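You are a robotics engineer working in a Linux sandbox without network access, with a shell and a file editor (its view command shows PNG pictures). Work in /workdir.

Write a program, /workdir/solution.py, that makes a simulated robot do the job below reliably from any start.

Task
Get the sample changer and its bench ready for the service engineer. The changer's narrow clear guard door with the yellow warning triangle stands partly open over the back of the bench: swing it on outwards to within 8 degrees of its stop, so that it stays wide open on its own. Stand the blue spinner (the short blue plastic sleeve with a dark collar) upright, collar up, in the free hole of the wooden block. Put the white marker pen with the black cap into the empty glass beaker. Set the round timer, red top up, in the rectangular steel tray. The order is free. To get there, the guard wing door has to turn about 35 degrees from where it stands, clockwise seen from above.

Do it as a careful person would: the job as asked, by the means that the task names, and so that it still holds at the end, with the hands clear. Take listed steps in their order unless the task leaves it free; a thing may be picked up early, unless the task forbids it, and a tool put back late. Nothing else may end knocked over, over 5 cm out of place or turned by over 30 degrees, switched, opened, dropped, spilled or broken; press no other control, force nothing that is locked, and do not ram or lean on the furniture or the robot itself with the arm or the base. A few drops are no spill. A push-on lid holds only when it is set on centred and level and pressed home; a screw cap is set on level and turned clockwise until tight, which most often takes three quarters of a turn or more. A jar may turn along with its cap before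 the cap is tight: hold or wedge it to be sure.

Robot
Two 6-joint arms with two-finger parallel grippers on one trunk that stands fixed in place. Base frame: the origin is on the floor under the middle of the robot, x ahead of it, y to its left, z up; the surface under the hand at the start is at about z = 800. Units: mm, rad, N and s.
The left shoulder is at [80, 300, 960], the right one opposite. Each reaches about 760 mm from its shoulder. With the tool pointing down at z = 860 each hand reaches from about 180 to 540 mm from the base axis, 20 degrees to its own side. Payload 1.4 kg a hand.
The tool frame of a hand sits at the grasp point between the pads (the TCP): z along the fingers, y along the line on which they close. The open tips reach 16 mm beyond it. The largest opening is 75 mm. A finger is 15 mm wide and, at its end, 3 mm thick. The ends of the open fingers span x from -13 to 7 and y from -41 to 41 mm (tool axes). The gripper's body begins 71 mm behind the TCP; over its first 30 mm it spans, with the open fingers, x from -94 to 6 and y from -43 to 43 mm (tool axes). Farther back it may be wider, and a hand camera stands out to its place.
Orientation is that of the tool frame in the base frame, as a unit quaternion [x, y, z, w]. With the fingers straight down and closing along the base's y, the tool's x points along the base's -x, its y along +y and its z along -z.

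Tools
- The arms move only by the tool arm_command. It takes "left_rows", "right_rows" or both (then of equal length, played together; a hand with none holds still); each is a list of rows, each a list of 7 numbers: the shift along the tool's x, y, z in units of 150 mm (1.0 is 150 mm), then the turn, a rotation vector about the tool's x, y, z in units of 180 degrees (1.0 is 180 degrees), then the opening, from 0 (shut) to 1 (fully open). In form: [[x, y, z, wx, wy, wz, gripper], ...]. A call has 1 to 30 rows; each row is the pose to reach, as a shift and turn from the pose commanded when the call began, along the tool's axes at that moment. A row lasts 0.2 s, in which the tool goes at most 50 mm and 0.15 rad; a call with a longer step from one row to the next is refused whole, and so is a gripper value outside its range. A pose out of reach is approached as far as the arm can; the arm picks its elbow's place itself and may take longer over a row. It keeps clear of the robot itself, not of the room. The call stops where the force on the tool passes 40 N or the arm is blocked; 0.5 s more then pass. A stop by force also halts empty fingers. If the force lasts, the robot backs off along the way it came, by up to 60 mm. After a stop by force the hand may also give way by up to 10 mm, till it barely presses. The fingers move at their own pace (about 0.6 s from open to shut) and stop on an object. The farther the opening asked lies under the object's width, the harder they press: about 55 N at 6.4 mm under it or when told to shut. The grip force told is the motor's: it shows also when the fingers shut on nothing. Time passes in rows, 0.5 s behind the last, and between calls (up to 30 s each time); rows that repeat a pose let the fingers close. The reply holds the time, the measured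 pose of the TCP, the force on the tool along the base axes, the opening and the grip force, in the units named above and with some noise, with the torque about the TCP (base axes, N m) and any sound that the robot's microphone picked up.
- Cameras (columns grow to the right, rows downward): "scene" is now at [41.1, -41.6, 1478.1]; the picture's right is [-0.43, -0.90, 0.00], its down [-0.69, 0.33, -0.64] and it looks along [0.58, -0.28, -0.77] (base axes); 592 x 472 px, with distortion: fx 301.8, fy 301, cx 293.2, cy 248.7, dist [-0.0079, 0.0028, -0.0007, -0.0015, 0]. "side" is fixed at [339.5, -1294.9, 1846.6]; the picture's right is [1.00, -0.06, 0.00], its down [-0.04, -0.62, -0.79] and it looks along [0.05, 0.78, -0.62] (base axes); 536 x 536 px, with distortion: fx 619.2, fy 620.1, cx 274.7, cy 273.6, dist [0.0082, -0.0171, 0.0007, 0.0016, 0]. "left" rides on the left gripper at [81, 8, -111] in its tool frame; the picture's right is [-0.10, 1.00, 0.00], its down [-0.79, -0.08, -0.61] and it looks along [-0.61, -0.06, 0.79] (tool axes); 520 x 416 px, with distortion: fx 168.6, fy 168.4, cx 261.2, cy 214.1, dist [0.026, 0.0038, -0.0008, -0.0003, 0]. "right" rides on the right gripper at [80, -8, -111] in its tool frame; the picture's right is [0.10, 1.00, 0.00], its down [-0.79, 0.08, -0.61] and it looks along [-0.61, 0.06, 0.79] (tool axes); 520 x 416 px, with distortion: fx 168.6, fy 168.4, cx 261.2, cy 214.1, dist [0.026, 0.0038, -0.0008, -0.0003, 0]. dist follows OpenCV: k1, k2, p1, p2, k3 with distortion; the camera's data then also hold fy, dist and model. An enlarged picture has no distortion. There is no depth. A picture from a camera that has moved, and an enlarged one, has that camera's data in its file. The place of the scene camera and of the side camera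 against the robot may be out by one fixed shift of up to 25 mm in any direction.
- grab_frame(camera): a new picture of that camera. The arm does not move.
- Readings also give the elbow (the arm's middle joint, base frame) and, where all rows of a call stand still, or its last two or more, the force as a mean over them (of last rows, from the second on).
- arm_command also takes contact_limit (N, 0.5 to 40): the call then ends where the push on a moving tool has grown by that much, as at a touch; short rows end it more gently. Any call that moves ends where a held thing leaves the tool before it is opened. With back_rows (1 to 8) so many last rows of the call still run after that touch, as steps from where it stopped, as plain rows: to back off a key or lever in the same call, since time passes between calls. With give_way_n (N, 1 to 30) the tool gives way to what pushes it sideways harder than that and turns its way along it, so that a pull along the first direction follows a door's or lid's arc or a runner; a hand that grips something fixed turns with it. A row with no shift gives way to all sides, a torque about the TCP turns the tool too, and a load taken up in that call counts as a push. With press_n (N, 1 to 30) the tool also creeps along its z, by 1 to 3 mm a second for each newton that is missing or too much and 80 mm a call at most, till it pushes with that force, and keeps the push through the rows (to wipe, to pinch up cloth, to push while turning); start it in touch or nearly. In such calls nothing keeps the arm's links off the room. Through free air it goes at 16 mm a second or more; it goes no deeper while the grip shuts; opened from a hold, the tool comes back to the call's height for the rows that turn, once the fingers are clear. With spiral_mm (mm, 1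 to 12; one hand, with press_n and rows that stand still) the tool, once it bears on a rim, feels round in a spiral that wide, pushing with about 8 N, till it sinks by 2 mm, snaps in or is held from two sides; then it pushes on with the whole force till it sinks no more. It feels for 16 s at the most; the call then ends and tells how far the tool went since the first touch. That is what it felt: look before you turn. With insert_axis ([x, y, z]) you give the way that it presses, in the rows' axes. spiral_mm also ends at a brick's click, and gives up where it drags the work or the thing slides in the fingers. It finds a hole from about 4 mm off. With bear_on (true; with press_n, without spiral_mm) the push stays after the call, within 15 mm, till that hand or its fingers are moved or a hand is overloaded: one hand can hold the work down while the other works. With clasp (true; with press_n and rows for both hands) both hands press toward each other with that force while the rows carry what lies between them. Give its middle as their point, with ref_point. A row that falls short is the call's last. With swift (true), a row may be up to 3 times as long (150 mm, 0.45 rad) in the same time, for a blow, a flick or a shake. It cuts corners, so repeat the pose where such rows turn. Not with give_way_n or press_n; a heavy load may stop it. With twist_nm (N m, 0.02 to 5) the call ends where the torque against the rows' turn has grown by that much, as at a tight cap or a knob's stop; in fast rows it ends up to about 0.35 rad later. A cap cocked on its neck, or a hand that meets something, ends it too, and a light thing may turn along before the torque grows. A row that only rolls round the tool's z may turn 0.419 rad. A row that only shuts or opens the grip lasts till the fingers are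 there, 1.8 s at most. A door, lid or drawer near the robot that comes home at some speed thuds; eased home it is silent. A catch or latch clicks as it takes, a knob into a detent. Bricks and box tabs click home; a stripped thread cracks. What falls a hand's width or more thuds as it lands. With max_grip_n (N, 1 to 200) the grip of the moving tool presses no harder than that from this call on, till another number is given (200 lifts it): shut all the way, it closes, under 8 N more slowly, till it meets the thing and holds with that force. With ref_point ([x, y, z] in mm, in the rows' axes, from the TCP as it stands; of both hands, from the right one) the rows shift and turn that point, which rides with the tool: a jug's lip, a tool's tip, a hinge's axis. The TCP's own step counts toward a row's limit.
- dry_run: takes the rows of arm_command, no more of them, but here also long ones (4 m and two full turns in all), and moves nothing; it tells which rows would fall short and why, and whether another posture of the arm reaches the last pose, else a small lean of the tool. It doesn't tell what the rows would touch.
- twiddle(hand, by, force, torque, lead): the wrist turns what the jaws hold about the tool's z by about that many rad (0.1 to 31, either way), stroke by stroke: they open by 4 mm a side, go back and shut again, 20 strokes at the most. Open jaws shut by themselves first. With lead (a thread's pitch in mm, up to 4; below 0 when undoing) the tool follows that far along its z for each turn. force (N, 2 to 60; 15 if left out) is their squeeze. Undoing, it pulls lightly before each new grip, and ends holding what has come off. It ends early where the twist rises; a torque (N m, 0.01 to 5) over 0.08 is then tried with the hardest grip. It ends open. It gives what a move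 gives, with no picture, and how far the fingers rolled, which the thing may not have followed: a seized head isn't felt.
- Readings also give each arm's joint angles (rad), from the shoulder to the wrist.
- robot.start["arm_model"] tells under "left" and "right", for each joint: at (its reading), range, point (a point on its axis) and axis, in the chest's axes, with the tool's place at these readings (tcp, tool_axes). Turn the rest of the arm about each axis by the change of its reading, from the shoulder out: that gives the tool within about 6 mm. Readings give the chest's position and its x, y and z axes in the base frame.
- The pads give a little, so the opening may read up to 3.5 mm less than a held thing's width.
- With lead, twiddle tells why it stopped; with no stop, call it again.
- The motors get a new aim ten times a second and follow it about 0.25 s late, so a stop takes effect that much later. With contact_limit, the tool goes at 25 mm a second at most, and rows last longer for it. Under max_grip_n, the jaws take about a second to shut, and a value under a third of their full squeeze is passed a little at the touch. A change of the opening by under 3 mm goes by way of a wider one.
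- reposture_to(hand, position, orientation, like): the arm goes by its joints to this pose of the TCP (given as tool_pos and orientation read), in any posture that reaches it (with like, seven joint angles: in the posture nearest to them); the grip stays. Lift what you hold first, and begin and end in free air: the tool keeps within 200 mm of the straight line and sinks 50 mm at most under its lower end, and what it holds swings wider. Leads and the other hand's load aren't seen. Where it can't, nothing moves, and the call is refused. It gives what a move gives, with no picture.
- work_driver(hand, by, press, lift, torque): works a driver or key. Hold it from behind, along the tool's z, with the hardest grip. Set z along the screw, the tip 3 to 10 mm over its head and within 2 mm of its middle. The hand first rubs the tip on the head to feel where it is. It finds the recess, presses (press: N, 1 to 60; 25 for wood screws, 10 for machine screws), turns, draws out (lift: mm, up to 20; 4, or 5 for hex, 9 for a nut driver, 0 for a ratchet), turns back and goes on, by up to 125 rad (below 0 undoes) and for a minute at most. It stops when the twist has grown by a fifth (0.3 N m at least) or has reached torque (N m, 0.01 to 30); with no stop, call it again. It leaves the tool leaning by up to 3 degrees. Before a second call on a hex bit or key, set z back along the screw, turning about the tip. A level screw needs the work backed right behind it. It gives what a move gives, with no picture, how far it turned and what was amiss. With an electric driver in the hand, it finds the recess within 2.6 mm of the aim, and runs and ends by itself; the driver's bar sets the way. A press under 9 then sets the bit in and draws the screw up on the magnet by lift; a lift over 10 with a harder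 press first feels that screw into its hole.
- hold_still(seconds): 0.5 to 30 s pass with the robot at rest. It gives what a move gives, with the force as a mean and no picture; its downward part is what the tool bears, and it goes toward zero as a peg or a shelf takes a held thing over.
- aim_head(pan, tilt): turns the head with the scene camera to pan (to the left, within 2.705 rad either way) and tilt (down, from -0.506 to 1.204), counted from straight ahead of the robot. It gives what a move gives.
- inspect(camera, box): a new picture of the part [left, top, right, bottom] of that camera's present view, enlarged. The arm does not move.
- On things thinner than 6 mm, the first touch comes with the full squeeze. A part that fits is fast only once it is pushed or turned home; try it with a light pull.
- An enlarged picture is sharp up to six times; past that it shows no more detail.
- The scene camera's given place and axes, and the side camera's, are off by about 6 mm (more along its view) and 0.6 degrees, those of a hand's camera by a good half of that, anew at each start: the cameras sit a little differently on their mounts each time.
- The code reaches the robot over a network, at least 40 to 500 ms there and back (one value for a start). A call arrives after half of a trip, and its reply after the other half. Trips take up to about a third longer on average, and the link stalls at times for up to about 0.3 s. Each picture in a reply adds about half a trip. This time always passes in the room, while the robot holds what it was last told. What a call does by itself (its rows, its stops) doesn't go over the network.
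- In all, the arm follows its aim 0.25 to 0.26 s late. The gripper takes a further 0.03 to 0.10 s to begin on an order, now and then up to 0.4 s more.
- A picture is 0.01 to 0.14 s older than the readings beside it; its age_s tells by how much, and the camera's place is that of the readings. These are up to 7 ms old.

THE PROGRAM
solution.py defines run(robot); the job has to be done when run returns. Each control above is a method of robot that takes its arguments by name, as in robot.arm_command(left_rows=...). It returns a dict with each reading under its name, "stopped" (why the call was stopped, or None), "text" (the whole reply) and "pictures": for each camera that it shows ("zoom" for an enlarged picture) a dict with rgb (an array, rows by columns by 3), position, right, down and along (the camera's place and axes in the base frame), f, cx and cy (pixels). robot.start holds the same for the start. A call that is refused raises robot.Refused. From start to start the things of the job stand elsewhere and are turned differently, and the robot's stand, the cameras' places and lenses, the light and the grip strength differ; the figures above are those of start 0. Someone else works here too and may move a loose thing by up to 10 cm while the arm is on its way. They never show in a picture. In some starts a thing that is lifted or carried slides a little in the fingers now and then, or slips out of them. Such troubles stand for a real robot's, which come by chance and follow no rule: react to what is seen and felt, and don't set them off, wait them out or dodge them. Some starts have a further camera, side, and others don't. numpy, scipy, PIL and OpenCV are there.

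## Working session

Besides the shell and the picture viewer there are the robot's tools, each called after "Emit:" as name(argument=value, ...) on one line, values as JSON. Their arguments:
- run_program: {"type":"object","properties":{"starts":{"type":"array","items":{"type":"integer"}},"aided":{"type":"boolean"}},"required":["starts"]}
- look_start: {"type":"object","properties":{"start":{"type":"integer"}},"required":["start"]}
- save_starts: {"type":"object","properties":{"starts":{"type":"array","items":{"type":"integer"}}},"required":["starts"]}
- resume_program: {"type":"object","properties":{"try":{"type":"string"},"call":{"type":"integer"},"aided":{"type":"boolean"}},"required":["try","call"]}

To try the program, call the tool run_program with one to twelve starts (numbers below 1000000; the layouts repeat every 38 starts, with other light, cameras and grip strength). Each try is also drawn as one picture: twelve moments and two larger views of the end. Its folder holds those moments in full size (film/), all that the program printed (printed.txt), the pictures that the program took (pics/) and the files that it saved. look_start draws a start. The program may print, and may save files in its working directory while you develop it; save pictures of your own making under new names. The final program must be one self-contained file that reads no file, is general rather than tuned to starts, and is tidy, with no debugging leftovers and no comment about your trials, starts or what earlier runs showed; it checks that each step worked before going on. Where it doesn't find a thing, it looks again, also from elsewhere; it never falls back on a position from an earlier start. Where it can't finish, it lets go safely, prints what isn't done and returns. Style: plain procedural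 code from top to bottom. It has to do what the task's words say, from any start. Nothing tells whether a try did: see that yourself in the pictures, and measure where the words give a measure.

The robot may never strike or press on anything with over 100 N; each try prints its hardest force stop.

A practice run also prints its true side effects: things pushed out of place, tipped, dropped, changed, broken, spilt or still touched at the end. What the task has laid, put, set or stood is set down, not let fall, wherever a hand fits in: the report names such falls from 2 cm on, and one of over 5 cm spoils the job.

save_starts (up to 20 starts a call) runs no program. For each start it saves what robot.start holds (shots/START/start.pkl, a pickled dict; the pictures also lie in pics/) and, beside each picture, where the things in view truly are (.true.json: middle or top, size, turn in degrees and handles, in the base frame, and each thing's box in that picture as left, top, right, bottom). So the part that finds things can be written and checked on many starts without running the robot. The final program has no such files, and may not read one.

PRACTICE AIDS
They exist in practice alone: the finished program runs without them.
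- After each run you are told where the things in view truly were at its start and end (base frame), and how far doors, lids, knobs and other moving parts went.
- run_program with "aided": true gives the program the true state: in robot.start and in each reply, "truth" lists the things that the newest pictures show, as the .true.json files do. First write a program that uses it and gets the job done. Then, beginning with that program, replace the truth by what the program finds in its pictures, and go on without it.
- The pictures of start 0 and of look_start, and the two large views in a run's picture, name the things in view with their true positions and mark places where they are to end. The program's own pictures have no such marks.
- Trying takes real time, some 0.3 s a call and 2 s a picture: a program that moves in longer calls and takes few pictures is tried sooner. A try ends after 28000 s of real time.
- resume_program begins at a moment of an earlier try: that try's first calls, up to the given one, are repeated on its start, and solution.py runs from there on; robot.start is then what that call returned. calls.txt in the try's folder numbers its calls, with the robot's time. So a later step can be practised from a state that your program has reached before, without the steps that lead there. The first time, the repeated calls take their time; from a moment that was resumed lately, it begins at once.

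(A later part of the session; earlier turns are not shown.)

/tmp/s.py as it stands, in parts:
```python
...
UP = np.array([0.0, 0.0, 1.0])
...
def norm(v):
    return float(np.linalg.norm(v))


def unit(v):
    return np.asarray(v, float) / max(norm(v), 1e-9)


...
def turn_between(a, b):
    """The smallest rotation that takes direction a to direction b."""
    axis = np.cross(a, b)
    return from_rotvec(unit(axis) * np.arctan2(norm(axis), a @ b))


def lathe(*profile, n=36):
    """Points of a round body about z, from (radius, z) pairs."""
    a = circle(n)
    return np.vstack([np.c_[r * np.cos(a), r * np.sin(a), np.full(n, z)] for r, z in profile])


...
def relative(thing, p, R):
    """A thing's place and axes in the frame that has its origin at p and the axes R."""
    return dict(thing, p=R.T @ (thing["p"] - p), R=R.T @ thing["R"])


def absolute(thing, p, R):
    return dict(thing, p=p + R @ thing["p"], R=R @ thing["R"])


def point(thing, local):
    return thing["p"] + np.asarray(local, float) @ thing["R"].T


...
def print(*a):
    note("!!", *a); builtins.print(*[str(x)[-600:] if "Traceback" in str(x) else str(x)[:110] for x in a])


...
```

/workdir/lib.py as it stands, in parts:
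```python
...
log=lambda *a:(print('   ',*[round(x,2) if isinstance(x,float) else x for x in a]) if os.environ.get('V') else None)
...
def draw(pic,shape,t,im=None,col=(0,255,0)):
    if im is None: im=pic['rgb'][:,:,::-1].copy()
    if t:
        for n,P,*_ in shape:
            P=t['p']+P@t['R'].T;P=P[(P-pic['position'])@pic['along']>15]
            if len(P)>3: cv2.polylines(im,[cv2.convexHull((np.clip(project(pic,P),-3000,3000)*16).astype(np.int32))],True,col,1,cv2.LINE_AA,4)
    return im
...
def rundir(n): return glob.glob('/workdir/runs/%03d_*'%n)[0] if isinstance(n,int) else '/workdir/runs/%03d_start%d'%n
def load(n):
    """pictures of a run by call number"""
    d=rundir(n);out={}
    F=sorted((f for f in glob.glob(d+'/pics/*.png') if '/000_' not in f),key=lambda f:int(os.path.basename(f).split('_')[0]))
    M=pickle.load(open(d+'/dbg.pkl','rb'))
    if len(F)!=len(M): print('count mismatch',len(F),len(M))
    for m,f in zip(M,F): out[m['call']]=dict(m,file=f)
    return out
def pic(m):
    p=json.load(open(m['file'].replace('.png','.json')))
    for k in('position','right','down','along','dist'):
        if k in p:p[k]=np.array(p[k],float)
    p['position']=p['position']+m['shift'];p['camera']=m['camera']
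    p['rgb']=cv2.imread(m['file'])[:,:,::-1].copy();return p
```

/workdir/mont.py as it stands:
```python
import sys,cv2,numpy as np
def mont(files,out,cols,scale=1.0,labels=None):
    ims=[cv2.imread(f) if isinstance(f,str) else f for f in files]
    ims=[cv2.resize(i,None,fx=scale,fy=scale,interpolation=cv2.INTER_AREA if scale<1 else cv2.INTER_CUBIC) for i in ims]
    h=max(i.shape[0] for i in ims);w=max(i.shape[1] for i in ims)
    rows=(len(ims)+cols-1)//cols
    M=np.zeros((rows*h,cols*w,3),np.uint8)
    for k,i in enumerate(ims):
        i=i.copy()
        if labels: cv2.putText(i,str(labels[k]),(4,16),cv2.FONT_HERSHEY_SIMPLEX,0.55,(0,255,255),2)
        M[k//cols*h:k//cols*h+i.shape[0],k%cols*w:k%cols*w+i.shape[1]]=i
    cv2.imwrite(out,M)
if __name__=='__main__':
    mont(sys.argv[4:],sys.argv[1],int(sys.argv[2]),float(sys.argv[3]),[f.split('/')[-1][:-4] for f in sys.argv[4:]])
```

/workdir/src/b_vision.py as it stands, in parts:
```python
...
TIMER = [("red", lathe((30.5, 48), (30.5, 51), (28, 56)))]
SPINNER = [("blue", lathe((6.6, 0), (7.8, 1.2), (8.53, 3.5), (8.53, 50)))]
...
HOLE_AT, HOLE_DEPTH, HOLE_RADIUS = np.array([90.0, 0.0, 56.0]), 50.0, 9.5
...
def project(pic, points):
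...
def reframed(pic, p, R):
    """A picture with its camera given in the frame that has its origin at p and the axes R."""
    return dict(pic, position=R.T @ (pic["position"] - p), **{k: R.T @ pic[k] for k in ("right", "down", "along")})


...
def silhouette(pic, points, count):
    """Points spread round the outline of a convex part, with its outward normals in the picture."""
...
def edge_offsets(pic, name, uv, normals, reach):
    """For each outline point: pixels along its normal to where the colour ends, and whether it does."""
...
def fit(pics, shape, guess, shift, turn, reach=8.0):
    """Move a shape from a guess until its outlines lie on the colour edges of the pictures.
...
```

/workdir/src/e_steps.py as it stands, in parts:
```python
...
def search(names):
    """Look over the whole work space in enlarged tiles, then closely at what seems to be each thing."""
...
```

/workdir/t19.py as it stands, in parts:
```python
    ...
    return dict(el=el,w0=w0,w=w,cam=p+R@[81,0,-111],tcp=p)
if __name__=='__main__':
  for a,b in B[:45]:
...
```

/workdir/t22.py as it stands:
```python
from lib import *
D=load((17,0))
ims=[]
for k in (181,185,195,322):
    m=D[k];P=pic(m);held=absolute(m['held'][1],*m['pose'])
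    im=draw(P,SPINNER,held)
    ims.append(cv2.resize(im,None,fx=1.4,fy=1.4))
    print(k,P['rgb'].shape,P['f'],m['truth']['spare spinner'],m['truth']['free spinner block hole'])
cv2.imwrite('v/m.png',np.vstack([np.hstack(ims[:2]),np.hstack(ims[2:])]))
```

View /workdir/v/m.png

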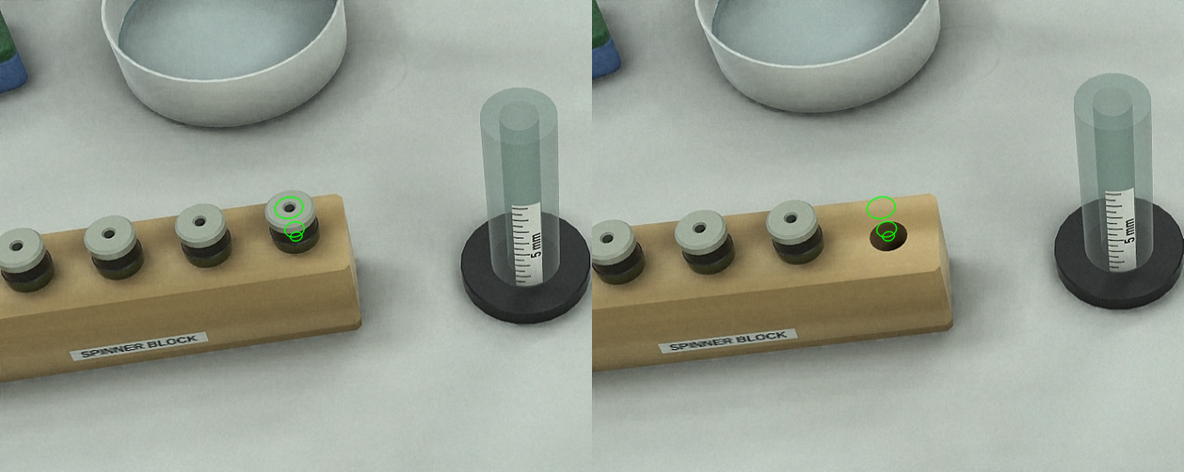

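```bash
cd /workdir; sed -i 's/cv2.resize(im,None,fx=1.4,fy=1.4)/cv2.resize(im,(728,582))/; /print/d' t22.py; python3 t22.py
```

```text
(no output)
```

View /workdir/v/m.png

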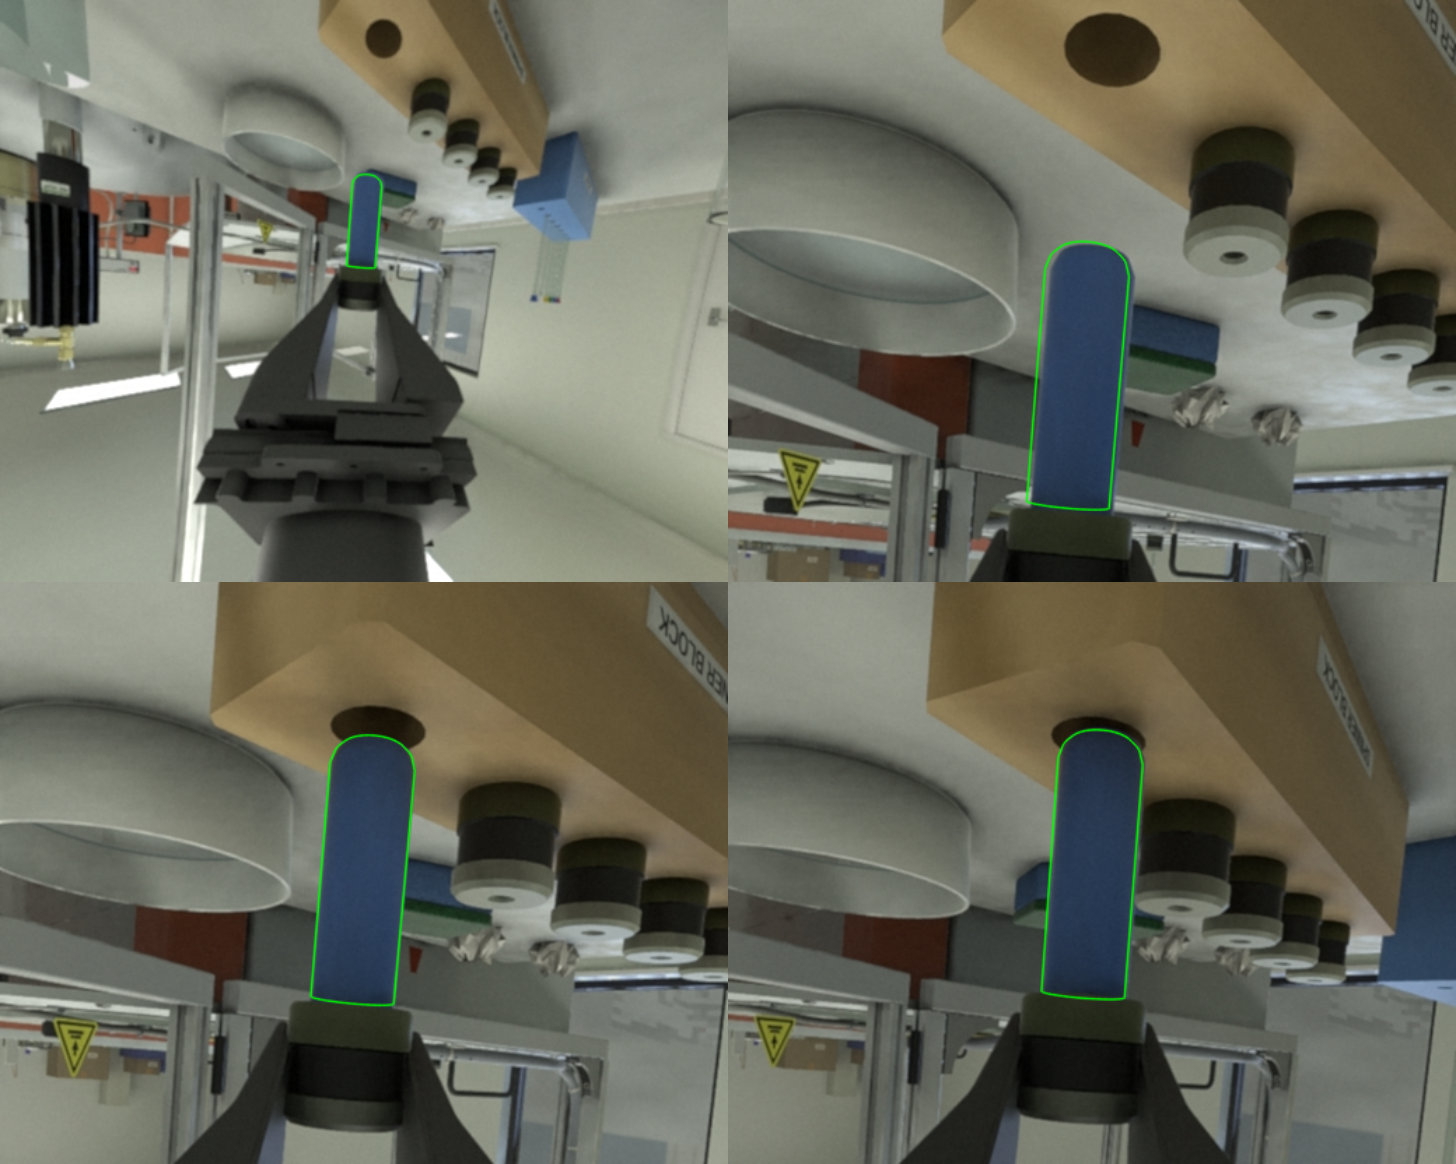

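```bash
cd /workdir; cat > t23.py <<'E'
from lib import *
import re
def cases(run):
    D=load(run); L=open(rundir(run)+'/log.txt').read().splitlines(); out=[]
    for l in L:
        m=re.match(r'\[(\d+) \d+\] hole \[([^\]]*)\]',l)
        if m and int(m[1]) in D: out.append((D[int(m[1])],np.array(m[2].split(),float)))
    return out
if __name__=='__main__':
  for run in ((17,0),(17,2)):
    for m,hp in cases(run)[::2]:
        P=pic(m); held=absolute(m['held'][1],*m['pose'])
        rod=fit([P],SPINNER,held,8,0.004)
        hole=fit([P],[("dark", lathe((HOLE_RADIUS, 0)))],{'p':hp,'R':turn_between(UP,rod['R'][:,2])},5,0,reach=5)
        # residuals on the sides, tip, top
        pts,nr=silhouette(P,point(rod,SPINNER[0][1]),120); uv=project(P,pts)
        loc=relative({'p':pts.T,'R':np.eye(3)},rod['p'][:,None],rod['R'])['p'].T
        res=[]
        for name in('blue','dark'):
            off,good=edge_offsets(P,name,uv,nr,4)
            sc=P['f']/((pts-P['position'])@P['along'])
            off=off/sc
            f=lambda k:np.median(off[k&good]) if (k&good).any() else np.nan
            res+=[f((loc[:,2]>6)&(loc[:,2]<25)),f((loc[:,2]>25)&(loc[:,2]<48)),f(loc[:,2]<1.5),f(loc[:,2]>49.9)]
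        t=m['truth'];ts=t['spare spinner'];th=t['free spinner block hole']
        tg=np.array(ts['centre'])-th['top']-[0,0,87]
        g=point(rod,[0,0,37])-hole['p']-[0,0,37]
        d=unit((hole['p']-P['position'])*[1,1,0]);e=tg-g
        print(run,m['call'],'h %.0f'%g[2],'err along %.1f lat %.1f z %.1f'%(e@d,np.cross(d,e)[2],e[2]),'tilt',ts['tilt'],'dist %.1f camh %.1f'%((rod['p']-P['position'])@d,(P['position']-rod['p'])[2]),np.array2string(np.array(res),precision=2))
E
python3 t23.py
```

```text
(17, 0) 185 h 40 err along -2.3 lat -0.4 z 2.6 tilt 1 dist 140.3 camh 60.1 [ 0.02  0.05 -0.01 -0.09 -0.24 -0.31  0.06   nan]
(17, 0) 189 h 19 err along -2.4 lat -0.4 z 2.6 tilt 1 dist 140.5 camh 59.9 [-0.04  0.09 -0.02 -0.09 -0.11 -0.26  0.07   nan]
(17, 0) 193 h 8 err along -2.1 lat 0.1 z 2.0 tilt 1 dist 140.2 camh 59.9 [-0.11  0.06 -0.01 -0.03 -0.06 -0.21  0.1    nan]
(17, 0) 207 h 42 err along -2.9 lat -0.8 z 2.7 tilt 1 dist 140.1 camh 60.4 [ 0.02  0.05 -0.03 -0.1  -0.05 -0.12  0.1    nan]
(17, 0) 211 h 24 err along -1.7 lat -0.8 z 1.9 tilt 1 dist 141.2 camh 58.6 [-0.08  0.08  0.03 -0.01 -0.07 -0.15  0.2    nan]
(17, 0) 215 h 10 err along -1.4 lat -0.5 z 1.3 tilt 1 dist 140.9 camh 58.6 [-0.07  0.07 -0.04  0.09  0.01 -0.2   0.14   nan]
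(17, 0) 228 h 42 err along -4.4 lat -0.4 z 3.0 tilt 2 dist 139.6 camh 61.4 [-0.02  0.05 -0.02 -0.03  0.02 -0.11  0.11   nan]
(17, 0) 232 h 21 err along -2.7 lat -0.6 z 1.5 tilt 1 dist 140.3 camh 59.6 [-0.07  0.04 -0.03 -0.03  0.02  0.04  0.15   nan]
(17, 0) 236 h 9 err along -2.8 lat -0.1 z 1.8 tilt 1 dist 140.6 camh 59.3 [-0.09  0.07  0.01 -0.04  0.02  0.43  0.16   nan]
(17, 0) 240 h 4 err along -2.3 lat -0.1 z 2.3 tilt 1 dist 140.5 camh 59.0 [-0.12  0.05  0.01  0.06  0.01  0.07 -0.1    nan]
(17, 0) 290 h 32 err along -2.7 lat 0.9 z 2.1 tilt 1 dist 139.5 camh 60.1 [ 0.03  0.16 -0.06 -0.35 -0.1  -0.52  0.08   nan]
(17, 0) 294 h 14 err along -3.7 lat 0.7 z 1.9 tilt 1 dist 139.8 camh 60.4 [-0.01  0.19 -0.04 -0.15 -0.03 -0.51  0.09   nan]
(17, 0) 298 h 6 err along -2.7 lat 0.3 z 2.0 tilt 1 dist 139.4 camh 60.3 [-0.01  0.14 -0.   -0.11 -0.03 -0.44  0.01   nan]
(17, 0) 312 h 38 err along -2.4 lat 0.7 z 2.1 tilt 1 dist 139.6 camh 60.1 [ 0.01  0.13 -0.07 -0.3  -0.05 -0.16  0.09   nan]
(17, 0) 316 h 15 err along -1.1 lat 0.4 z 2.1 tilt 1 dist 139.2 camh 59.4 [-0.03  0.14 -0.04 -0.18  0.   -0.47  0.11   nan]
(17, 0) 320 h 5 err along -2.5 lat -0.3 z 2.5 tilt 1 dist 138.8 camh 59.9 [ 0.01  0.13 -0.04 -0.14  0.06 -0.44 -0.05   nan]
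(17, 0) 333 h 42 err along -2.2 lat -0.5 z 2.3 tilt 0 dist 139.5 camh 59.7 [ 0.04  0.1  -0.05 -0.06  0.01 -0.06  0.07   nan]
(17, 0) 337 h 23 err along -0.9 lat 0.0 z 1.1 tilt 1 dist 140.0 camh 58.0 [ 0.    0.14 -0.06 -0.14 -0.   -0.29  0.1    nan]
(17, 0) 341 h 10 err along -0.4 lat 0.3 z 0.3 tilt 1 dist 139.5 camh 57.9 [ 0.04  0.11 -0.06 -0.32  0.07 -0.45  0.07   nan]
(17, 0) 491 h 40 err along -5.8 lat -0.2 z 3.5 tilt 2 dist 146.4 camh 62.0 [ 0.07  0.23 -0.04 -0.23  0.05  0.13  0.02   nan]
(17, 0) 495 h 21 err along -4.1 lat 0.1 z 2.2 tilt 2 dist 145.8 camh 60.9 [ 0.05  0.17 -0.08 -0.31  0.04  0.02  0.07   nan]
(17, 0) 499 h 9 err along -3.4 lat 0.1 z 1.8 tilt 2 dist 145.7 camh 60.6 [ 0.09  0.16 -0.1  -0.61  0.08 -0.05  0.03   nan]
(17, 0) 503 h 2 err along -3.9 lat 0.2 z 2.6 tilt 2 dist 145.9 camh 60.4 [ 0.12  0.14 -0.05 -0.37  0.13 -0.1  -0.18   nan]
(17, 2) 282 h 40 err along -1.6 lat 0.2 z 5.2 tilt 3 dist 149.0 camh 63.1 [ 0.05  0.11 -0.13 -0.23 -0.21 -0.04 -0.02   nan]
(17, 2) 286 h 25 err along 0.3 lat 0.3 z 2.7 tilt 2 dist 150.1 camh 59.7 [ 0.03  0.08 -0.18 -0.15 -0.06 -0.21 -0.13   nan]
(17, 2) 290 h 10 err along -0.2 lat -0.0 z 2.3 tilt 2 dist 150.2 camh 59.5 [ 0.03  0.07 -0.06 -0.22  0.08 -0.3   0.06   nan]
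(17, 2) 304 h 41 err along -1.2 lat 0.0 z 4.5 tilt 2 dist 149.5 camh 61.2 [ 0.07  0.09 -0.08 -0.27 -0.15 -0.1  -0.01   nan]
(17, 2) 308 h 27 err along 0.6 lat 0.1 z 3.0 tilt 1 dist 150.6 camh 58.2 [ 0.04  0.09 -0.11 -0.37 -0.05 -0.24 -0.     nan]
(17, 2) 312 h 11 err along 0.1 lat -0.0 z 2.6 tilt 1 dist 150.9 camh 58.0 [ 0.03  0.07 -0.03 -0.21  0.03 -0.29  0.02   nan]
(17, 2) 325 h 37 err along -1.5 lat 0.4 z 4.9 tilt 3 dist 148.5 camh 63.5 [ 0.06  0.09 -0.09 -0.21 -0.01 -0.15  0.     nan]
(17, 2) 329 h 31 err along -0.3 lat 0.5 z 3.1 tilt 2 dist 149.7 camh 60.8 [ 0.04  0.08 -0.15 -0.19  0.02 -0.34 -0.08   nan]
(17, 2) 333 h 10 err along -0.8 lat 0.0 z 3.6 tilt 2 dist 149.8 camh 60.6 [ 0.05  0.04 -0.08 -0.21  0.05 -0.31  0.03   nan]
(17, 2) 337 h 2 err along -2.8 lat -0.1 z 3.4 tilt 2 dist 149.7 camh 60.8 [ 0.05  0.04 -0.08 -0.16  0.1  -0.25  0.5    nan]
```

```bash
cd /workdir; cat t14.py; ./L 17 13 | grep -v -E "near|seen (tray|beaker|block)" | cut -c1-170 | head -60
```

```text
import glob,pickle,time,sys
log=lambda *a:None
for f in sorted(glob.glob('/workdir/src/[a-d]_*.py')): exec(open(f).read())
np.set_printoptions(precision=0,suppress=True,linewidth=200)
L=pickle.load(open('layouts.pkl','rb'))
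def setup(d):
    things.clear();o=np.array([d['piv'][0]-816,d['piv'][1],0])
    things['block']={'p':np.array([520,-50,800.])+o,'R':rot('Z',-np.pi/2)};things['row']=dict(things['block'])
    things['spinner']={'p':np.array([350,-49,808.])+o,'R':lying(np.pi,.09)}
    things['pen']={'p':np.array([270,137.5,809.])+o,'R':lying(-np.pi/2)}
    things['beaker']={'p':on_bench(d['beaker']),'R':np.eye(3)};things['timer']={'p':on_bench(d['timer']),'R':np.eye(3)}
    things['tray']={'p':on_bench(d['tray']),'R':rot('Z',np.radians(d['trayyaw']))}
def show(n,P):
    if not P: return n[:3]+' NONE'
    e,h,turn,tilt,spot=P[0];s='%s %.2f %s t%.0f/%.0f'%(n[:3],e,h[0],np.degrees(turn),np.degrees(tilt))
    if spot: s+=' ->%s az%.0f'%((point(spot,[0,0,GRIP_AT[n][0]])-point(things[n],[0,0,GRIP_AT[n][0]]))[:2],np.degrees(azimuth(-spot['R'][:,2])));things[n]=spot;s+=' then '+show(n,plans(n))
    else:
        pl=placings(n,h,relative(things[n],*grasp_pose(n,things[n],turn,tilt)))[0];s+=' pl %.2f@%.0f'%(pl[0],np.degrees(wrap(pl[1]-np.pi)))
    return s
if __name__=='__main__':
  for d in L:
    setup(d);t0=time.time();s=''
    for n in('timer','spinner','pen'):
        s+=' | '+show(n,plans(n))
        if n=='timer': things[n]=dict(things['tray'])
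        else: things.pop(n)
    print('%2d'%d['i'],s,'%.1fs'%(time.time()-t0))
[0 0] mount left [ 0.6 -2.8 -2.2] 0.62
[0 0] mount right [ 5.4 -2.6 -4.6] 0.60
[11 19] row {p [563.4 -36.1 800. ] x [ -0.3 -57.3  -0. ] z [ 0.  -0.  57.3] s 0.78}
[19 19] seen timer {p [ 391.8 -147.4  800. ] x [57.2  3.2  0. ] z [-0.   0.  57.3] s 1.00} err [-6.2 13.6]
[19 19] seen spinner {p [393.8 -36.  808. ] x [ -5.1   0.1 -57.1] z [-57.1   1.1   5.2] s 0.77} err [-6.  13.7]
[19 19] seen pen {p [315.5 152.  809. ] x [  0.    0.  -57.3] z [ -0.2 -57.3  -0. ] s 0.60} err [-4.7 15. ]
[21 19] seen timer {p [ 391.8 -147.4  800. ] x [57.2  2.7  0. ] z [-0.  -0.  57.3] s 1.00} err [-6.2 13.6]
[24 19] seen spinner {p [393.9 -36.  808. ] x [ -5.1   0.1 -57.1] z [-57.1   1.1   5.2] s 0.77} err [-5.9 13.7]
[27 19] seen pen {p [315.6 152.1 809. ] x [  0.    0.  -57.3] z [ -0.2 -57.3  -0. ] s 0.66} err [-4.6 15.1]
[27 19] plan (1.08 timer right 2.09 -0.30 None)
[32 36] far timer {p [ 396.1 -155.9  804.5] x [57.3  0.6 -0.2] z [ 0.2 -0.2 57.3] s 1.00} shift [ 4.5 -8.7  0. ]
!! timer: it is not where it was seen
[42 48] seen timer {p [ 456.2 -177.1  800. ] x [57.3 -1.4  0. ] z [-0.  -0.  57.3] s 0.98} err [-1.8  4.9]
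[45 48] seen spinner {p [398.4 -44.7 808. ] x [ -5.1   0.1 -57.1] z [-57.1   1.2   5.2] s 0.77} err [-1.5  5. ]
[48 48] seen pen {p [320.1 143.4 809. ] x [  0.    0.  -57.3] z [ -0.2 -57.3  -0. ] s 0.71} err [-0.1  6.4]
[48 48] plan (1.08 timer right 3.67 -0.30 None)
[53 60] far timer {p [ 460.5 -181.4  805.8] x [57.3  1.9  0.7] z [-0.8  0.9 57.3] s 0.98} shift [ 3.6 -3.4  0. ]
[59 67] grasp timer [ 460.7 -182.1  830.3] truth (458.00 -182.00 817.00)
[62 71] placing 1.17 -22.50
[67 75] confirm tray ([  0. -12.   0.] [ 0.   0.  57.3] 0.60)
[77 91] seen timer {p [ 355.5 -452.3  800. ] x [57.2  3.1  0. ] z [-0.  -0.  57.3] s 0.93} err [2.5 0.7]
[80 91] seen spinner {p [402.  -48.2 808. ] x [ -5.1   0.1 -57.1] z [-57.1   1.1   5.2] s 0.77} err [2.1 1.6]
[83 91] seen pen {p [323.7 140.  809. ] x [  0.    0.  -57.3] z [ -0.2 -57.3  -0. ] s 0.71} err [3.5 3. ]
[83 91] plan (0.64 pen right 3.14 -0.30 {p [397.6 162.2 809. ] x [  0.   -0.  -57.3] z [-37.  -43.8  -0. ] s 0.71})
[88 105] far pen {p [316.8 147.9 814.9] x [ -0.1   2.  -57.3] z [  3.2 -57.2  -2. ] s 0.95} shift [0.  8.1 0. ]
[95 112] grasp pen [320.6  31.3 823.9] truth (320.00 70.00 809.00)
[111 139] seen timer {p [ 355.5 -444.1  800. ] x [57.2  3.7  0. ] z [-0.  -0.  57.3] s 0.95} err [2.5 8.9]
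[114 139] seen spinner {p [402. -40. 808.] x [ -5.1   0.1 -57.1] z [-57.1   1.2   5.2] s 0.77} err [2.1 9.7]
[117 139] seen pen {p [406.8 162.8 809. ] x [  0.    0.  -57.3] z [-38.4 -42.6  -0. ] s 0.78} err [ 4.9 10. ]
[117 139] plan (1.14 pen left 0.00 0.52 None)
[122 155] far pen {p [401.3 148.3 807.1] x [ -0.4  -0.6 -57.3] z [-40.1 -40.9   0.7] s 0.97} shift [ -9.1 -11.1  -0. ]
[127 160] grasp pen [321.   61.  820.7] truth (357.00 103.00 809.00)
[130 164] placing 1.18 -15.00
[135 172] in hand pen [-4.4  0.  11.7] -59.25 -> ([-5.   0.9 10.8] [-58.7   0.4]) (0.95 0.42 0.31 0.25 0.27)
[135 172] confirm beaker ([6.7 2.6 2.3] [-0.8  0.6 57.3] 0.60)
[140 184] depth 91.53
[149 200] seen timer {p [ 346.5 -455.2  800. ] x [57.2  3.4  0. ] z [-0.  -0.  57.3] s 0.93} err [-6.5 -2.2]
[172 211] seen timer {p [ 346.3 -455.2  800. ] x [57.2  3.2  0. ] z [ 0.  -0.  57.3] s 0.92} err [-6.7 -2.2]
[194 224] seen timer {p [ 346.4 -455.3  800. ] x [57.3  1.7  0. ] z [-0.  -0.  57.3] s 0.92} err [-6.6 -2.3]
[216 236] seen timer {p [ 346.4 -455.2  800. ] x [57.2  3.   0. ] z [-0.  -0.  57.3] s 0.97} err [-6.6 -2.2]
[238 248] seen timer {p [ 346.4 -455.2  800. ] x [57.3  1.6  0. ] z [-0.  -0.  57.3] s 0.93} err [-6.6 -2.2]
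[260 260] seen timer {p [ 346.4 -455.2  800. ] x [57.2  3.3  0. ] z [-0.  -0.  57.3] s 0.93} err [-6.6 -2.2]
[282 273] seen timer {p [ 346.4 -455.2  800. ] x [57.2  3.3  0. ] z [-0.  -0.  57.3] s 0.93} err [-6.6 -2.2]
[304 285] seen timer {p [ 346.3 -455.2  800. ] x [57.2  3.4 -0. ] z [ 0.  -0.  57.3] s 0.92} err [-6.7 -2.2]
[326 298] seen timer {p [ 346.5 -455.3  800. ] x [57.2  2.5  0. ] z [-0.  -0.  57.3] s 0.92} err [-6.5 -2.3]
[348 310] seen timer {p [ 346.5 -455.2  800. ] x [57.3  1.8  0. ] z [-0.  -0.  57.3] s 0.93} err [-6.5 -2.2]
[370 323] seen timer {p [ 346.4 -455.2  800. ] x [57.2  3.  -0. ] z [ 0.  -0.  57.3] s 0.93} err [-6.6 -2.2]
[392 335] seen timer {p [ 346.5 -455.3  800. ] x [57.3  1.3  0. ] z [-0.  -0.  57.3] s 0.92} err [-6.5 -2.3]
[414 348] seen timer {p [ 346.5 -455.3  800. ] x [57.2  3.4  0. ] z [-0.  -0.  57.3] s 0.92} err [-6.5 -2.3]
[435 360] door {p [858.7  -1.4   0. ] x [-30.4 -48.6   0. ] z [ 0.   0.  57.3] s 0.88}
[435 360] door 18.00 0.19
[452 402] door {p [855.7   1.6   0. ] x [-52.3 -23.3   0. ] z [ 0.   0.  57.3] s 0.80} 34.00
!! Not done: spinner
```

```bash
cd /workdir; ./L 17 13 | grep -E "seen (beaker|block)" | cut -c1-170 | head -14; python3 - <<'E'
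from lib import *
D=load((17,13))
print([k for k in D if 145<k<172])
mont([D[k]['file'] for k in (22,150,151,152)],'v/m.png',2,1.0,[22,150,151,152])
E
```

```text
[19 19] seen beaker {p [475.   25.9 800. ] x [57.2  3.4  0. ] z [-0.  -0.  57.3] s 0.63} err [-7.  14.9]
[22 19] seen block {p [563.5 -36.  800. ] x [ -0.3 -57.3  -0. ] z [-0.  -0.  57.3] s 0.80} err None
[25 19] seen beaker {p [475.1  25.9 800. ] x [57.3  2.1  0. ] z [-0.  -0.  57.3] s 0.70} err [-6.9 14.9]
[43 48] seen block {p [567.8 -44.7 800. ] x [ -0.4 -57.3  -0. ] z [ 0.  -0.  57.3] s 0.79} err None
[46 48] seen beaker {p [479.7  17.2 800. ] x [57.3  2.3  0. ] z [-0.  -0.  57.3] s 0.67} err [-2.3  6.2]
[78 91] seen block {p [571.6 -48.2 800. ] x [ -0.3 -57.3  -0. ] z [ 0.  -0.  57.3] s 0.79} err None
[81 91] seen beaker {p [483.3  13.8 800. ] x [57.2  2.4  0. ] z [-0.  -0.  57.3] s 0.67} err [1.3 2.8]
[112 139] seen block {p [571.5 -40.  800. ] x [ -0.3 -57.3  -0. ] z [ 0.  -0.  57.3] s 0.79} err None
[115 139] seen beaker {p [483.3  21.9 800. ] x [57.3  1.6  0. ] z [-0.  -0.  57.3] s 0.68} err [ 1.3 10.9]
[168 211] seen block None err None
[169 211] seen beaker {p [477.4   8.9 800. ] x [57.3 -1.9  0. ] z [-0.  -0.  57.3] s 0.60} err [-8.6 -0.1]
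[190 224] seen block None err None
[191 224] seen beaker {p [477.5   8.9 800. ] x [57.3 -1.6  0. ] z [-0.  -0.  57.3] s 0.58} err [-8.5 -0.1]
[212 236] seen block None err None
[148, 149, 150, 151, 152, 153, 155, 156, 157, 158, 160, 162, 163, 164, 165, 166, 168, 169, 170, 171]
```

View /workdir/v/m.png

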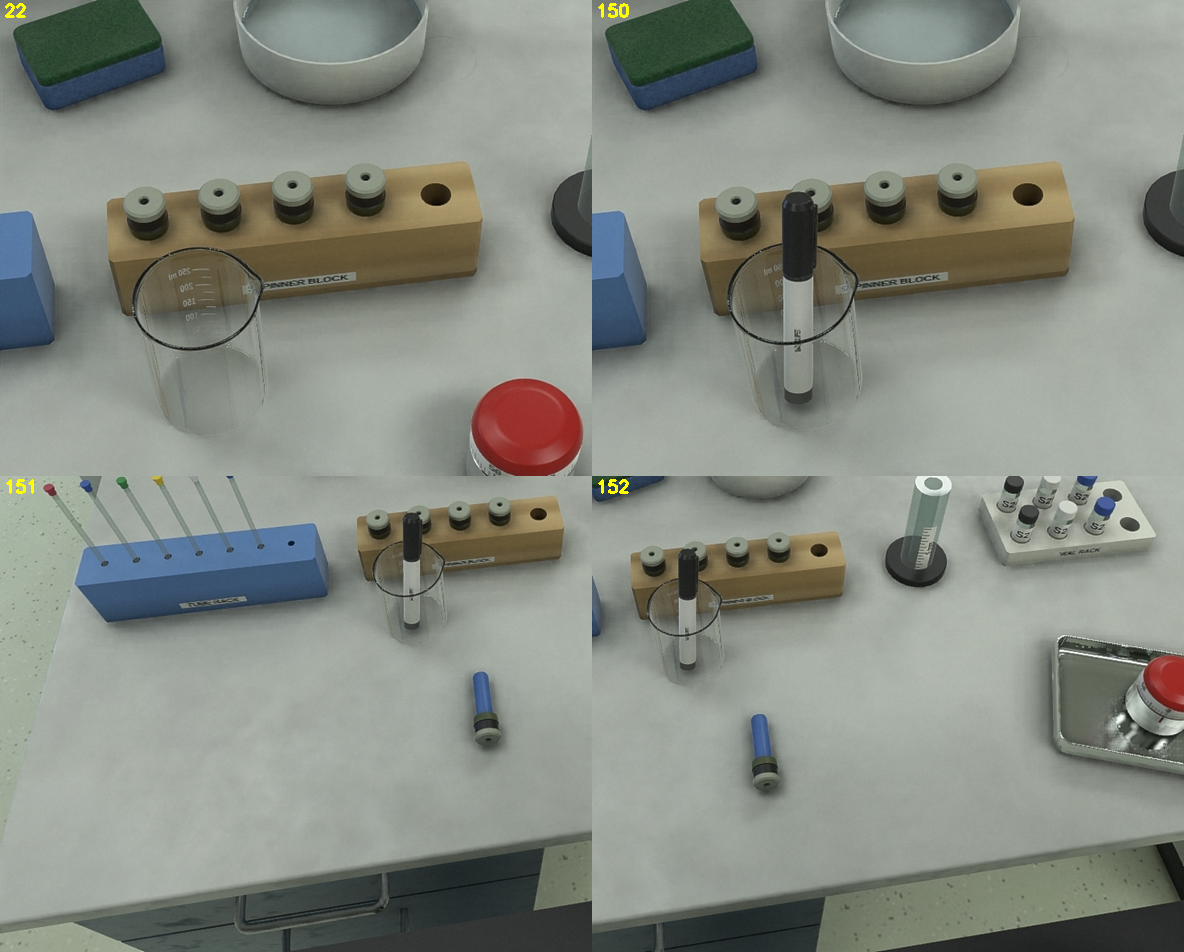

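```bash
cd /workdir; ./L 17 2 | grep -E "timer|tray" | cut -c1-150 | sed -n 1,40p | grep -v seen; cat > t24.py <<'E'
from lib import *
import re
ims=[]
for run in ((17,0),(17,2),(17,13),(15,7)):
    D=load(run); L=open(rundir(run)+'/log.txt').read()
    for k in [int(x) for x in re.findall(r'\[(\d+) \d+\] confirm tray',L)][:2 if run==(17,2) else 1]:
        m=D[k];P=reframed(pic(m),*m['pose']);held=m['held'][1]
        im=draw(P,TIMER,held,col=(0,255,255))
        for dz in (0,12,24):
            t=fit([P],TIMER,dict(held,p=held['p']-dz*held['R'][:,2]),(8,2,8),(0.03,0.1,0.03))
            print(run,k,dz,t['p']-held['p'],t['R'][:,2]*57,held['R'][:,2]*57,t['score'],m['truth']['kitchen timer'].get('tilt'))
        ims.append(draw(P,TIMER,t,im))
cv2.imwrite('v/m.png',np.vstack([np.hstack(ims[:2]),np.hstack(ims[3:5])]))
E
python3 t24.py
```

```text
[27 17] plan (1.08 timer right 4.71 -0.30 None)
[32 32] far timer {p [ 266.  -106.9  807.9] x [57.2 -2.4  1.8] z [-1.8 -1.  57.3] s 1.00} shift [ 3.9 12.8  0. ]
[34 33] near timer {p [ 265.1 -107.2  807.8] x [57.2 -1.6  2. ] z [-2.1 -1.1 57.3] s 1.00} [-1.1 -0.3 -0.2]
[36 34] near timer {p [ 264.8 -107.5  807.9] x [57.2 -1.9  2. ] z [-2.1 -1.1 57.3] s 1.00} [-0.3 -0.3  0.1]
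[37 36] grasp timer [ 263.5 -106.8  830.7] truth (265.00 -117.00 817.00)
[45 43] confirm tray ([  2. -18.   0.] [ 0.   0.  57.3] 0.62)
[54 53] confirm tray ([  2. -18.   0.] [ 0.   0.  57.3] 0.60)
[64 63] confirm tray ([  2. -18.   0.] [ 0.   0.  57.3] 0.60)
!! timer: it did not go into its place
!! timer: stopped in row 1 (right hand): the force on the tool passed its limit at 43 N (the readings are from after the stop); the commanded pose is 
(17, 0) 111 0 [ 0.7 -0.2  1.4] [ -0.1   0.  -57. ] [ -0.1  -0.  -57. ] 0.8333333333333334 3
(17, 0) 111 12 [ 0.4 -0.1  1.6] [  0.1  -0.  -57. ] [ -0.1  -0.  -57. ] 0.8333333333333334 3
(17, 0) 111 24 [ 0.1  0.1 12.6] [ -5.3   0.1 -56.8] [ -0.1  -0.  -57. ] 0.35 3
(17, 2) 45 0 [0. 0. 0.] [-15.9  -0.  -54.7] [-15.9  -0.  -54.7] 0.0 2
(17, 2) 45 12 [ 3.4  0.  11.5] [-15.9  -0.  -54.7] [-15.9  -0.  -54.7] 0.0 2
(17, 2) 45 24 [ 6.9 -0.1 29.6] [-14.4   0.5 -55.2] [-15.9  -0.  -54.7] 0.8833333333333333 2
(17, 2) 54 0 [0. 0. 0.] [-15.9  -0.  -54.7] [-15.9  -0.  -54.7] 0.0 1
(17, 2) 54 12 [ 3.4  0.  11.5] [-15.9  -0.  -54.7] [-15.9  -0.  -54.7] 0.0 1
(17, 2) 54 24 [ 6.8 -0.1 30. ] [-14.5   0.5 -55.1] [-15.9  -0.  -54.7] 0.9 1
(17, 13) 67 0 [ 1.6 -0.1  0.7] [-17.1   0.8 -54.4] [-16.7   0.  -54.5] 0.48333333333333334 1
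(17, 13) 67 12 [2.4 0.  2.6] [-18.9   0.8 -53.8] [-16.7   0.  -54.5] 0.5 1
(17, 13) 67 24 [ 8.   0.1 19.5] [-13.6   0.1 -55.4] [-16.7   0.  -54.5] 0.11666666666666667 1
(15, 7) 47 0 [-2.5  0.1  3.7] [-20.    0.9 -53.4] [-19.2   0.  -53.7] 0.5333333333333333 4
(15, 7) 47 12 [ 6.9  0.1 13.4] [-19.4   0.1 -53.6] [-19.2   0.  -53.7] 0.11666666666666667 4
(15, 7) 47 24 [ 4.4  0.4 16.1] [-19.    0.2 -53.7] [-19.2   0.  -53.7] 0.08333333333333333 4
```

View /workdir/v/m.png

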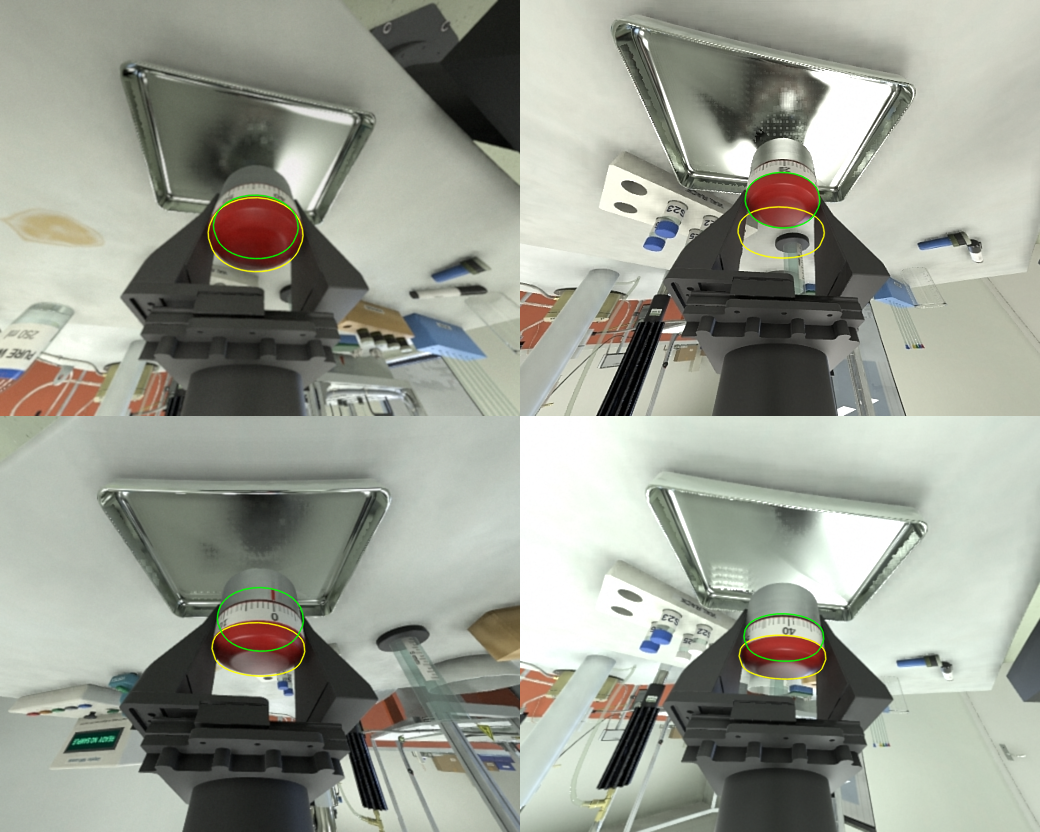

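```bash
cd /workdir; python3 - <<'E'
import re,glob,numpy as np
F=[]
for f in glob.glob('runs/01[2-7]_*/log.txt'):
    for l in open(f):
        m=re.search(r'#(\d+) mv .* F \[([^\]]*)\] open (\S+) (.*)',l)
        if m and 'press' not in m[4]:
            v=np.array(m[2].split(),float);F.append((np.linalg.norm(v),f,l.strip()[:150]))
F.sort(reverse=True)
print(len(F),np.percentile([f[0] for f in F],[50,90,99]))
for f in F[:14]: print('%.0f'%f[0],f[1][5:17],f[2])
E
grep -n "" runs/017_start2/log.txt | sed -n '/grasp timer/,+9p' | cut -c1-170; grep -A12 "placing 1.18 82.50" runs/017_start0/log.txt | cut -c1-170;  grep -B4 "placing 1.18 82.50" runs/017_start0/log.txt | cut -c1-170
```

```text
1067 [ 2.99499583  6.92122601 11.88070797]
36 017_start2/l #76 mv r n1 to [ 263.5 -106.8  846.7] err [ 0.8 -3.   7.2] rot 1.0 F [-2.4 -8.2 35.2] open 60.6
30 017_start2/l #75 mv r n1 to [ 263.5 -106.8  846.7] err [ 2.2 -2.2 10.1] rot 1.1 F [-0.6 -4.7 29.3] open 60.6
19 012_start4/l #567 mv r n6 to [ 749.7    0.6 1040. ] err [  2.9   1.4 -16.2] rot 1.6 F [17.7  5.8 -2.1] open 0.0
18 017_start2/l #74 mv r n1 to [ 263.5 -106.8  846.7] err [ 2.2 -2.4 12.1] rot 1.1 F [-0.7 -5.1 17.5] open 60.6
17 015_start7/l #572 mv r n9 to [ 758.4  -24.4 1040. ] err [-2.3  0.2 -0.7] rot 0.4 F [-15.7  -5.3   0.7] open 0.0
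16 012_start4/l #566 mv r n9 to [ 763.9  -31.3 1040. ] err [-1.5  0.   2.9] rot 1.0 F [-15.3  -5.3  -0.2] open 0.0
14 017_start13/ #441 mv r n9 to [ 795.3 -235.5 1040. ] err [-1.9  0.7 -2.8] rot 0.6 F [-13.6  -0.2   0. ] open 0.0
13 017_start2/l #617 mv r n9 to [ 752.4 -116.4 1040. ] err [-4.2  1.1 -1.1] rot 0.6 F [-13.3  -1.7   1.1] open 0.0
12 012_start4/l #238 mv r n25 to [327.3 125.2 923.6] err [ 3.1 -6.2 -4.1] rot 0.5 F [ -2.9 -11.8  -1. ] open 74.9
12 012_start4/l #83 mv r n25 to [325.9 120.9 923.4] err [ 0.6 -4.  -1. ] rot 0.2 F [ -2.8 -11.8  -1.2] open 74.9
12 015_start7/l #294 mv l n1 to [527.5  59.1 934.5] err [ 1.  -2.8  0.9] rot 0.7 F [-8.3  8.2 -2.8] open 23.6
12 015_start7/l #300 mv l n1 to [527.1  59.5 934.3] err [-0.1 -1.6 -3.8] rot 0.7 F [ 7.7 -8.9  1.1] open 23.6
12 015_start7/l #273 mv l n1 to [523.9  60.  933.8] err [-1.1  0.5  0.4] rot 0.7 F [-7.3  9.  -2.3] open 23.6
12 017_start2/l #47 mv r n3 to [ 392.5 -348.5  846.9] err [-0.6 -0.8 15.5] rot 0.5 F [ 0.7  0.1 11.6] open 60.6 {'contact_limit': 20}
32:[37 36] grasp timer [ 263.5 -106.8  830.7] truth (265.00 -117.00 817.00)
33:    #38 mv r n4 to [ 263.5 -106.8  830.7] err [-0.5  0.1 -0.2] rot 0.2 F [ 0.8 -0.2  1.8] open 61.2  
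34:    #39 mv r n3 to [ 263.  -106.7  865.5] err [-5.4 -3.7 -8.4] rot 1.4 F [ 3.   1.4 -2.2] open 62.7  
35:    #40 mv r n1 to [ 263.  -106.7  865.5] err [-1.6 -1.3 -2.1] rot 0.8 F [-0.2 -0.8 -5. ] open 60.9  
36:[40 39] placing 1.17 37.50
37:[41 39] way room 28 lift 0 25
38:    #43 mv r n10 to [ 390.5 -330.5  904.9] err [0.8 4.2 1.6] rot 1.4 F [-6.1  2.1 -3.2] open 60.6  
39:    #44 mv r n1 to [ 390.5 -330.5  879.9] err [3.1 1.2 5.1] rot 0.8 F [1.4 0.5 0.1] open 60.6  
40:[45 43] confirm tray ([  2. -18.   0.] [ 0.   0.  57.3] 0.62)
41:    #46 mv r n2 to [ 392.5 -348.5  866.9] err [-1.9 -1.4  0.5] rot 0.3 F [-2.6  0.8 -1.5] open 60.6  
[74 86] placing 1.18 82.50
[75 86] way room 28 lift 0 0
    #77 mv r n22 to [ 340.5   55.6 1043.2] err [   4.5  -37.  -114.6] rot 42.2 F [-0.2 -0.5  0.6] open 0.0  stopped in row 14 (right hand): the held thing left the tool; 
        ['stopped in row 14 (right hand): the held thing left the tool; the commanded pose is now the measured one']
!! pen: it slipped from the fingers
    #78 mv r n3 to [345.   18.6 973.6] err [ -1.7  -1.6 -11.6] rot 1.4 F [ 0.1 -1.7 -4.3] open 37.8  
    #79 mv r n1 to [345.   18.6 973.6] err [0.4 0.7 2.5] rot 0.0 F [-1.6 -3.8 -3.1] open 37.8  
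[79 92] way room 28 lift 0 0
    #81 mv r n25 to [ 282.6 -530.8 1056.7] err [-1.3 -3.1  0.9] rot 0.5 F [ 3.2 -0.8  0.9] open 37.8  
    #82 mv r n14 to [  26.6 -557.4 1084.1] err [-2.2  0.3 -1.7] rot 0.3 F [ 0.3 -1.8  2. ] open 37.8  
[83 101] seen tray {p [ 307.8 -528.4  800. ] x [-18.8  54.1   0. ] z [ 0.   0.  57.3] s 0.83} err [-1.2  5.6]
[84 101] seen timer {p [ 205.8 -217.8  800. ] x [57.3 -0.6  0. ] z [-0.   0.  57.3] s 0.98} err [-2.2  9.2]
[85 101] seen block {p [517.8 -94.4 800. ] x [ -0.2 -57.3   0. ] z [-0.   0.  57.3] s 0.85} err None
[71 83] grasp pen [337.5 -32.3 826.2] truth (386.00 -61.00 809.00)
    #72 mv r n4 to [337.5 -32.3 826.2] err [-0.3 -0.3 -0.8] rot 0.2 F [ 0.3 -2.   1.8] open 19.1  
    #73 mv r n3 to [337.2 -32.6 860.4] err [ -1.   -3.  -10.6] rot 1.6 F [-2.5 -2.4 -2.8] open 19.1  
    #74 mv r n1 to [337.2 -32.6 860.4] err [0.1 0.6 0.2] rot 0.3 F [ 0.3  0.  -4.7] open 19.1  
[74 86] placing 1.18 82.50
```

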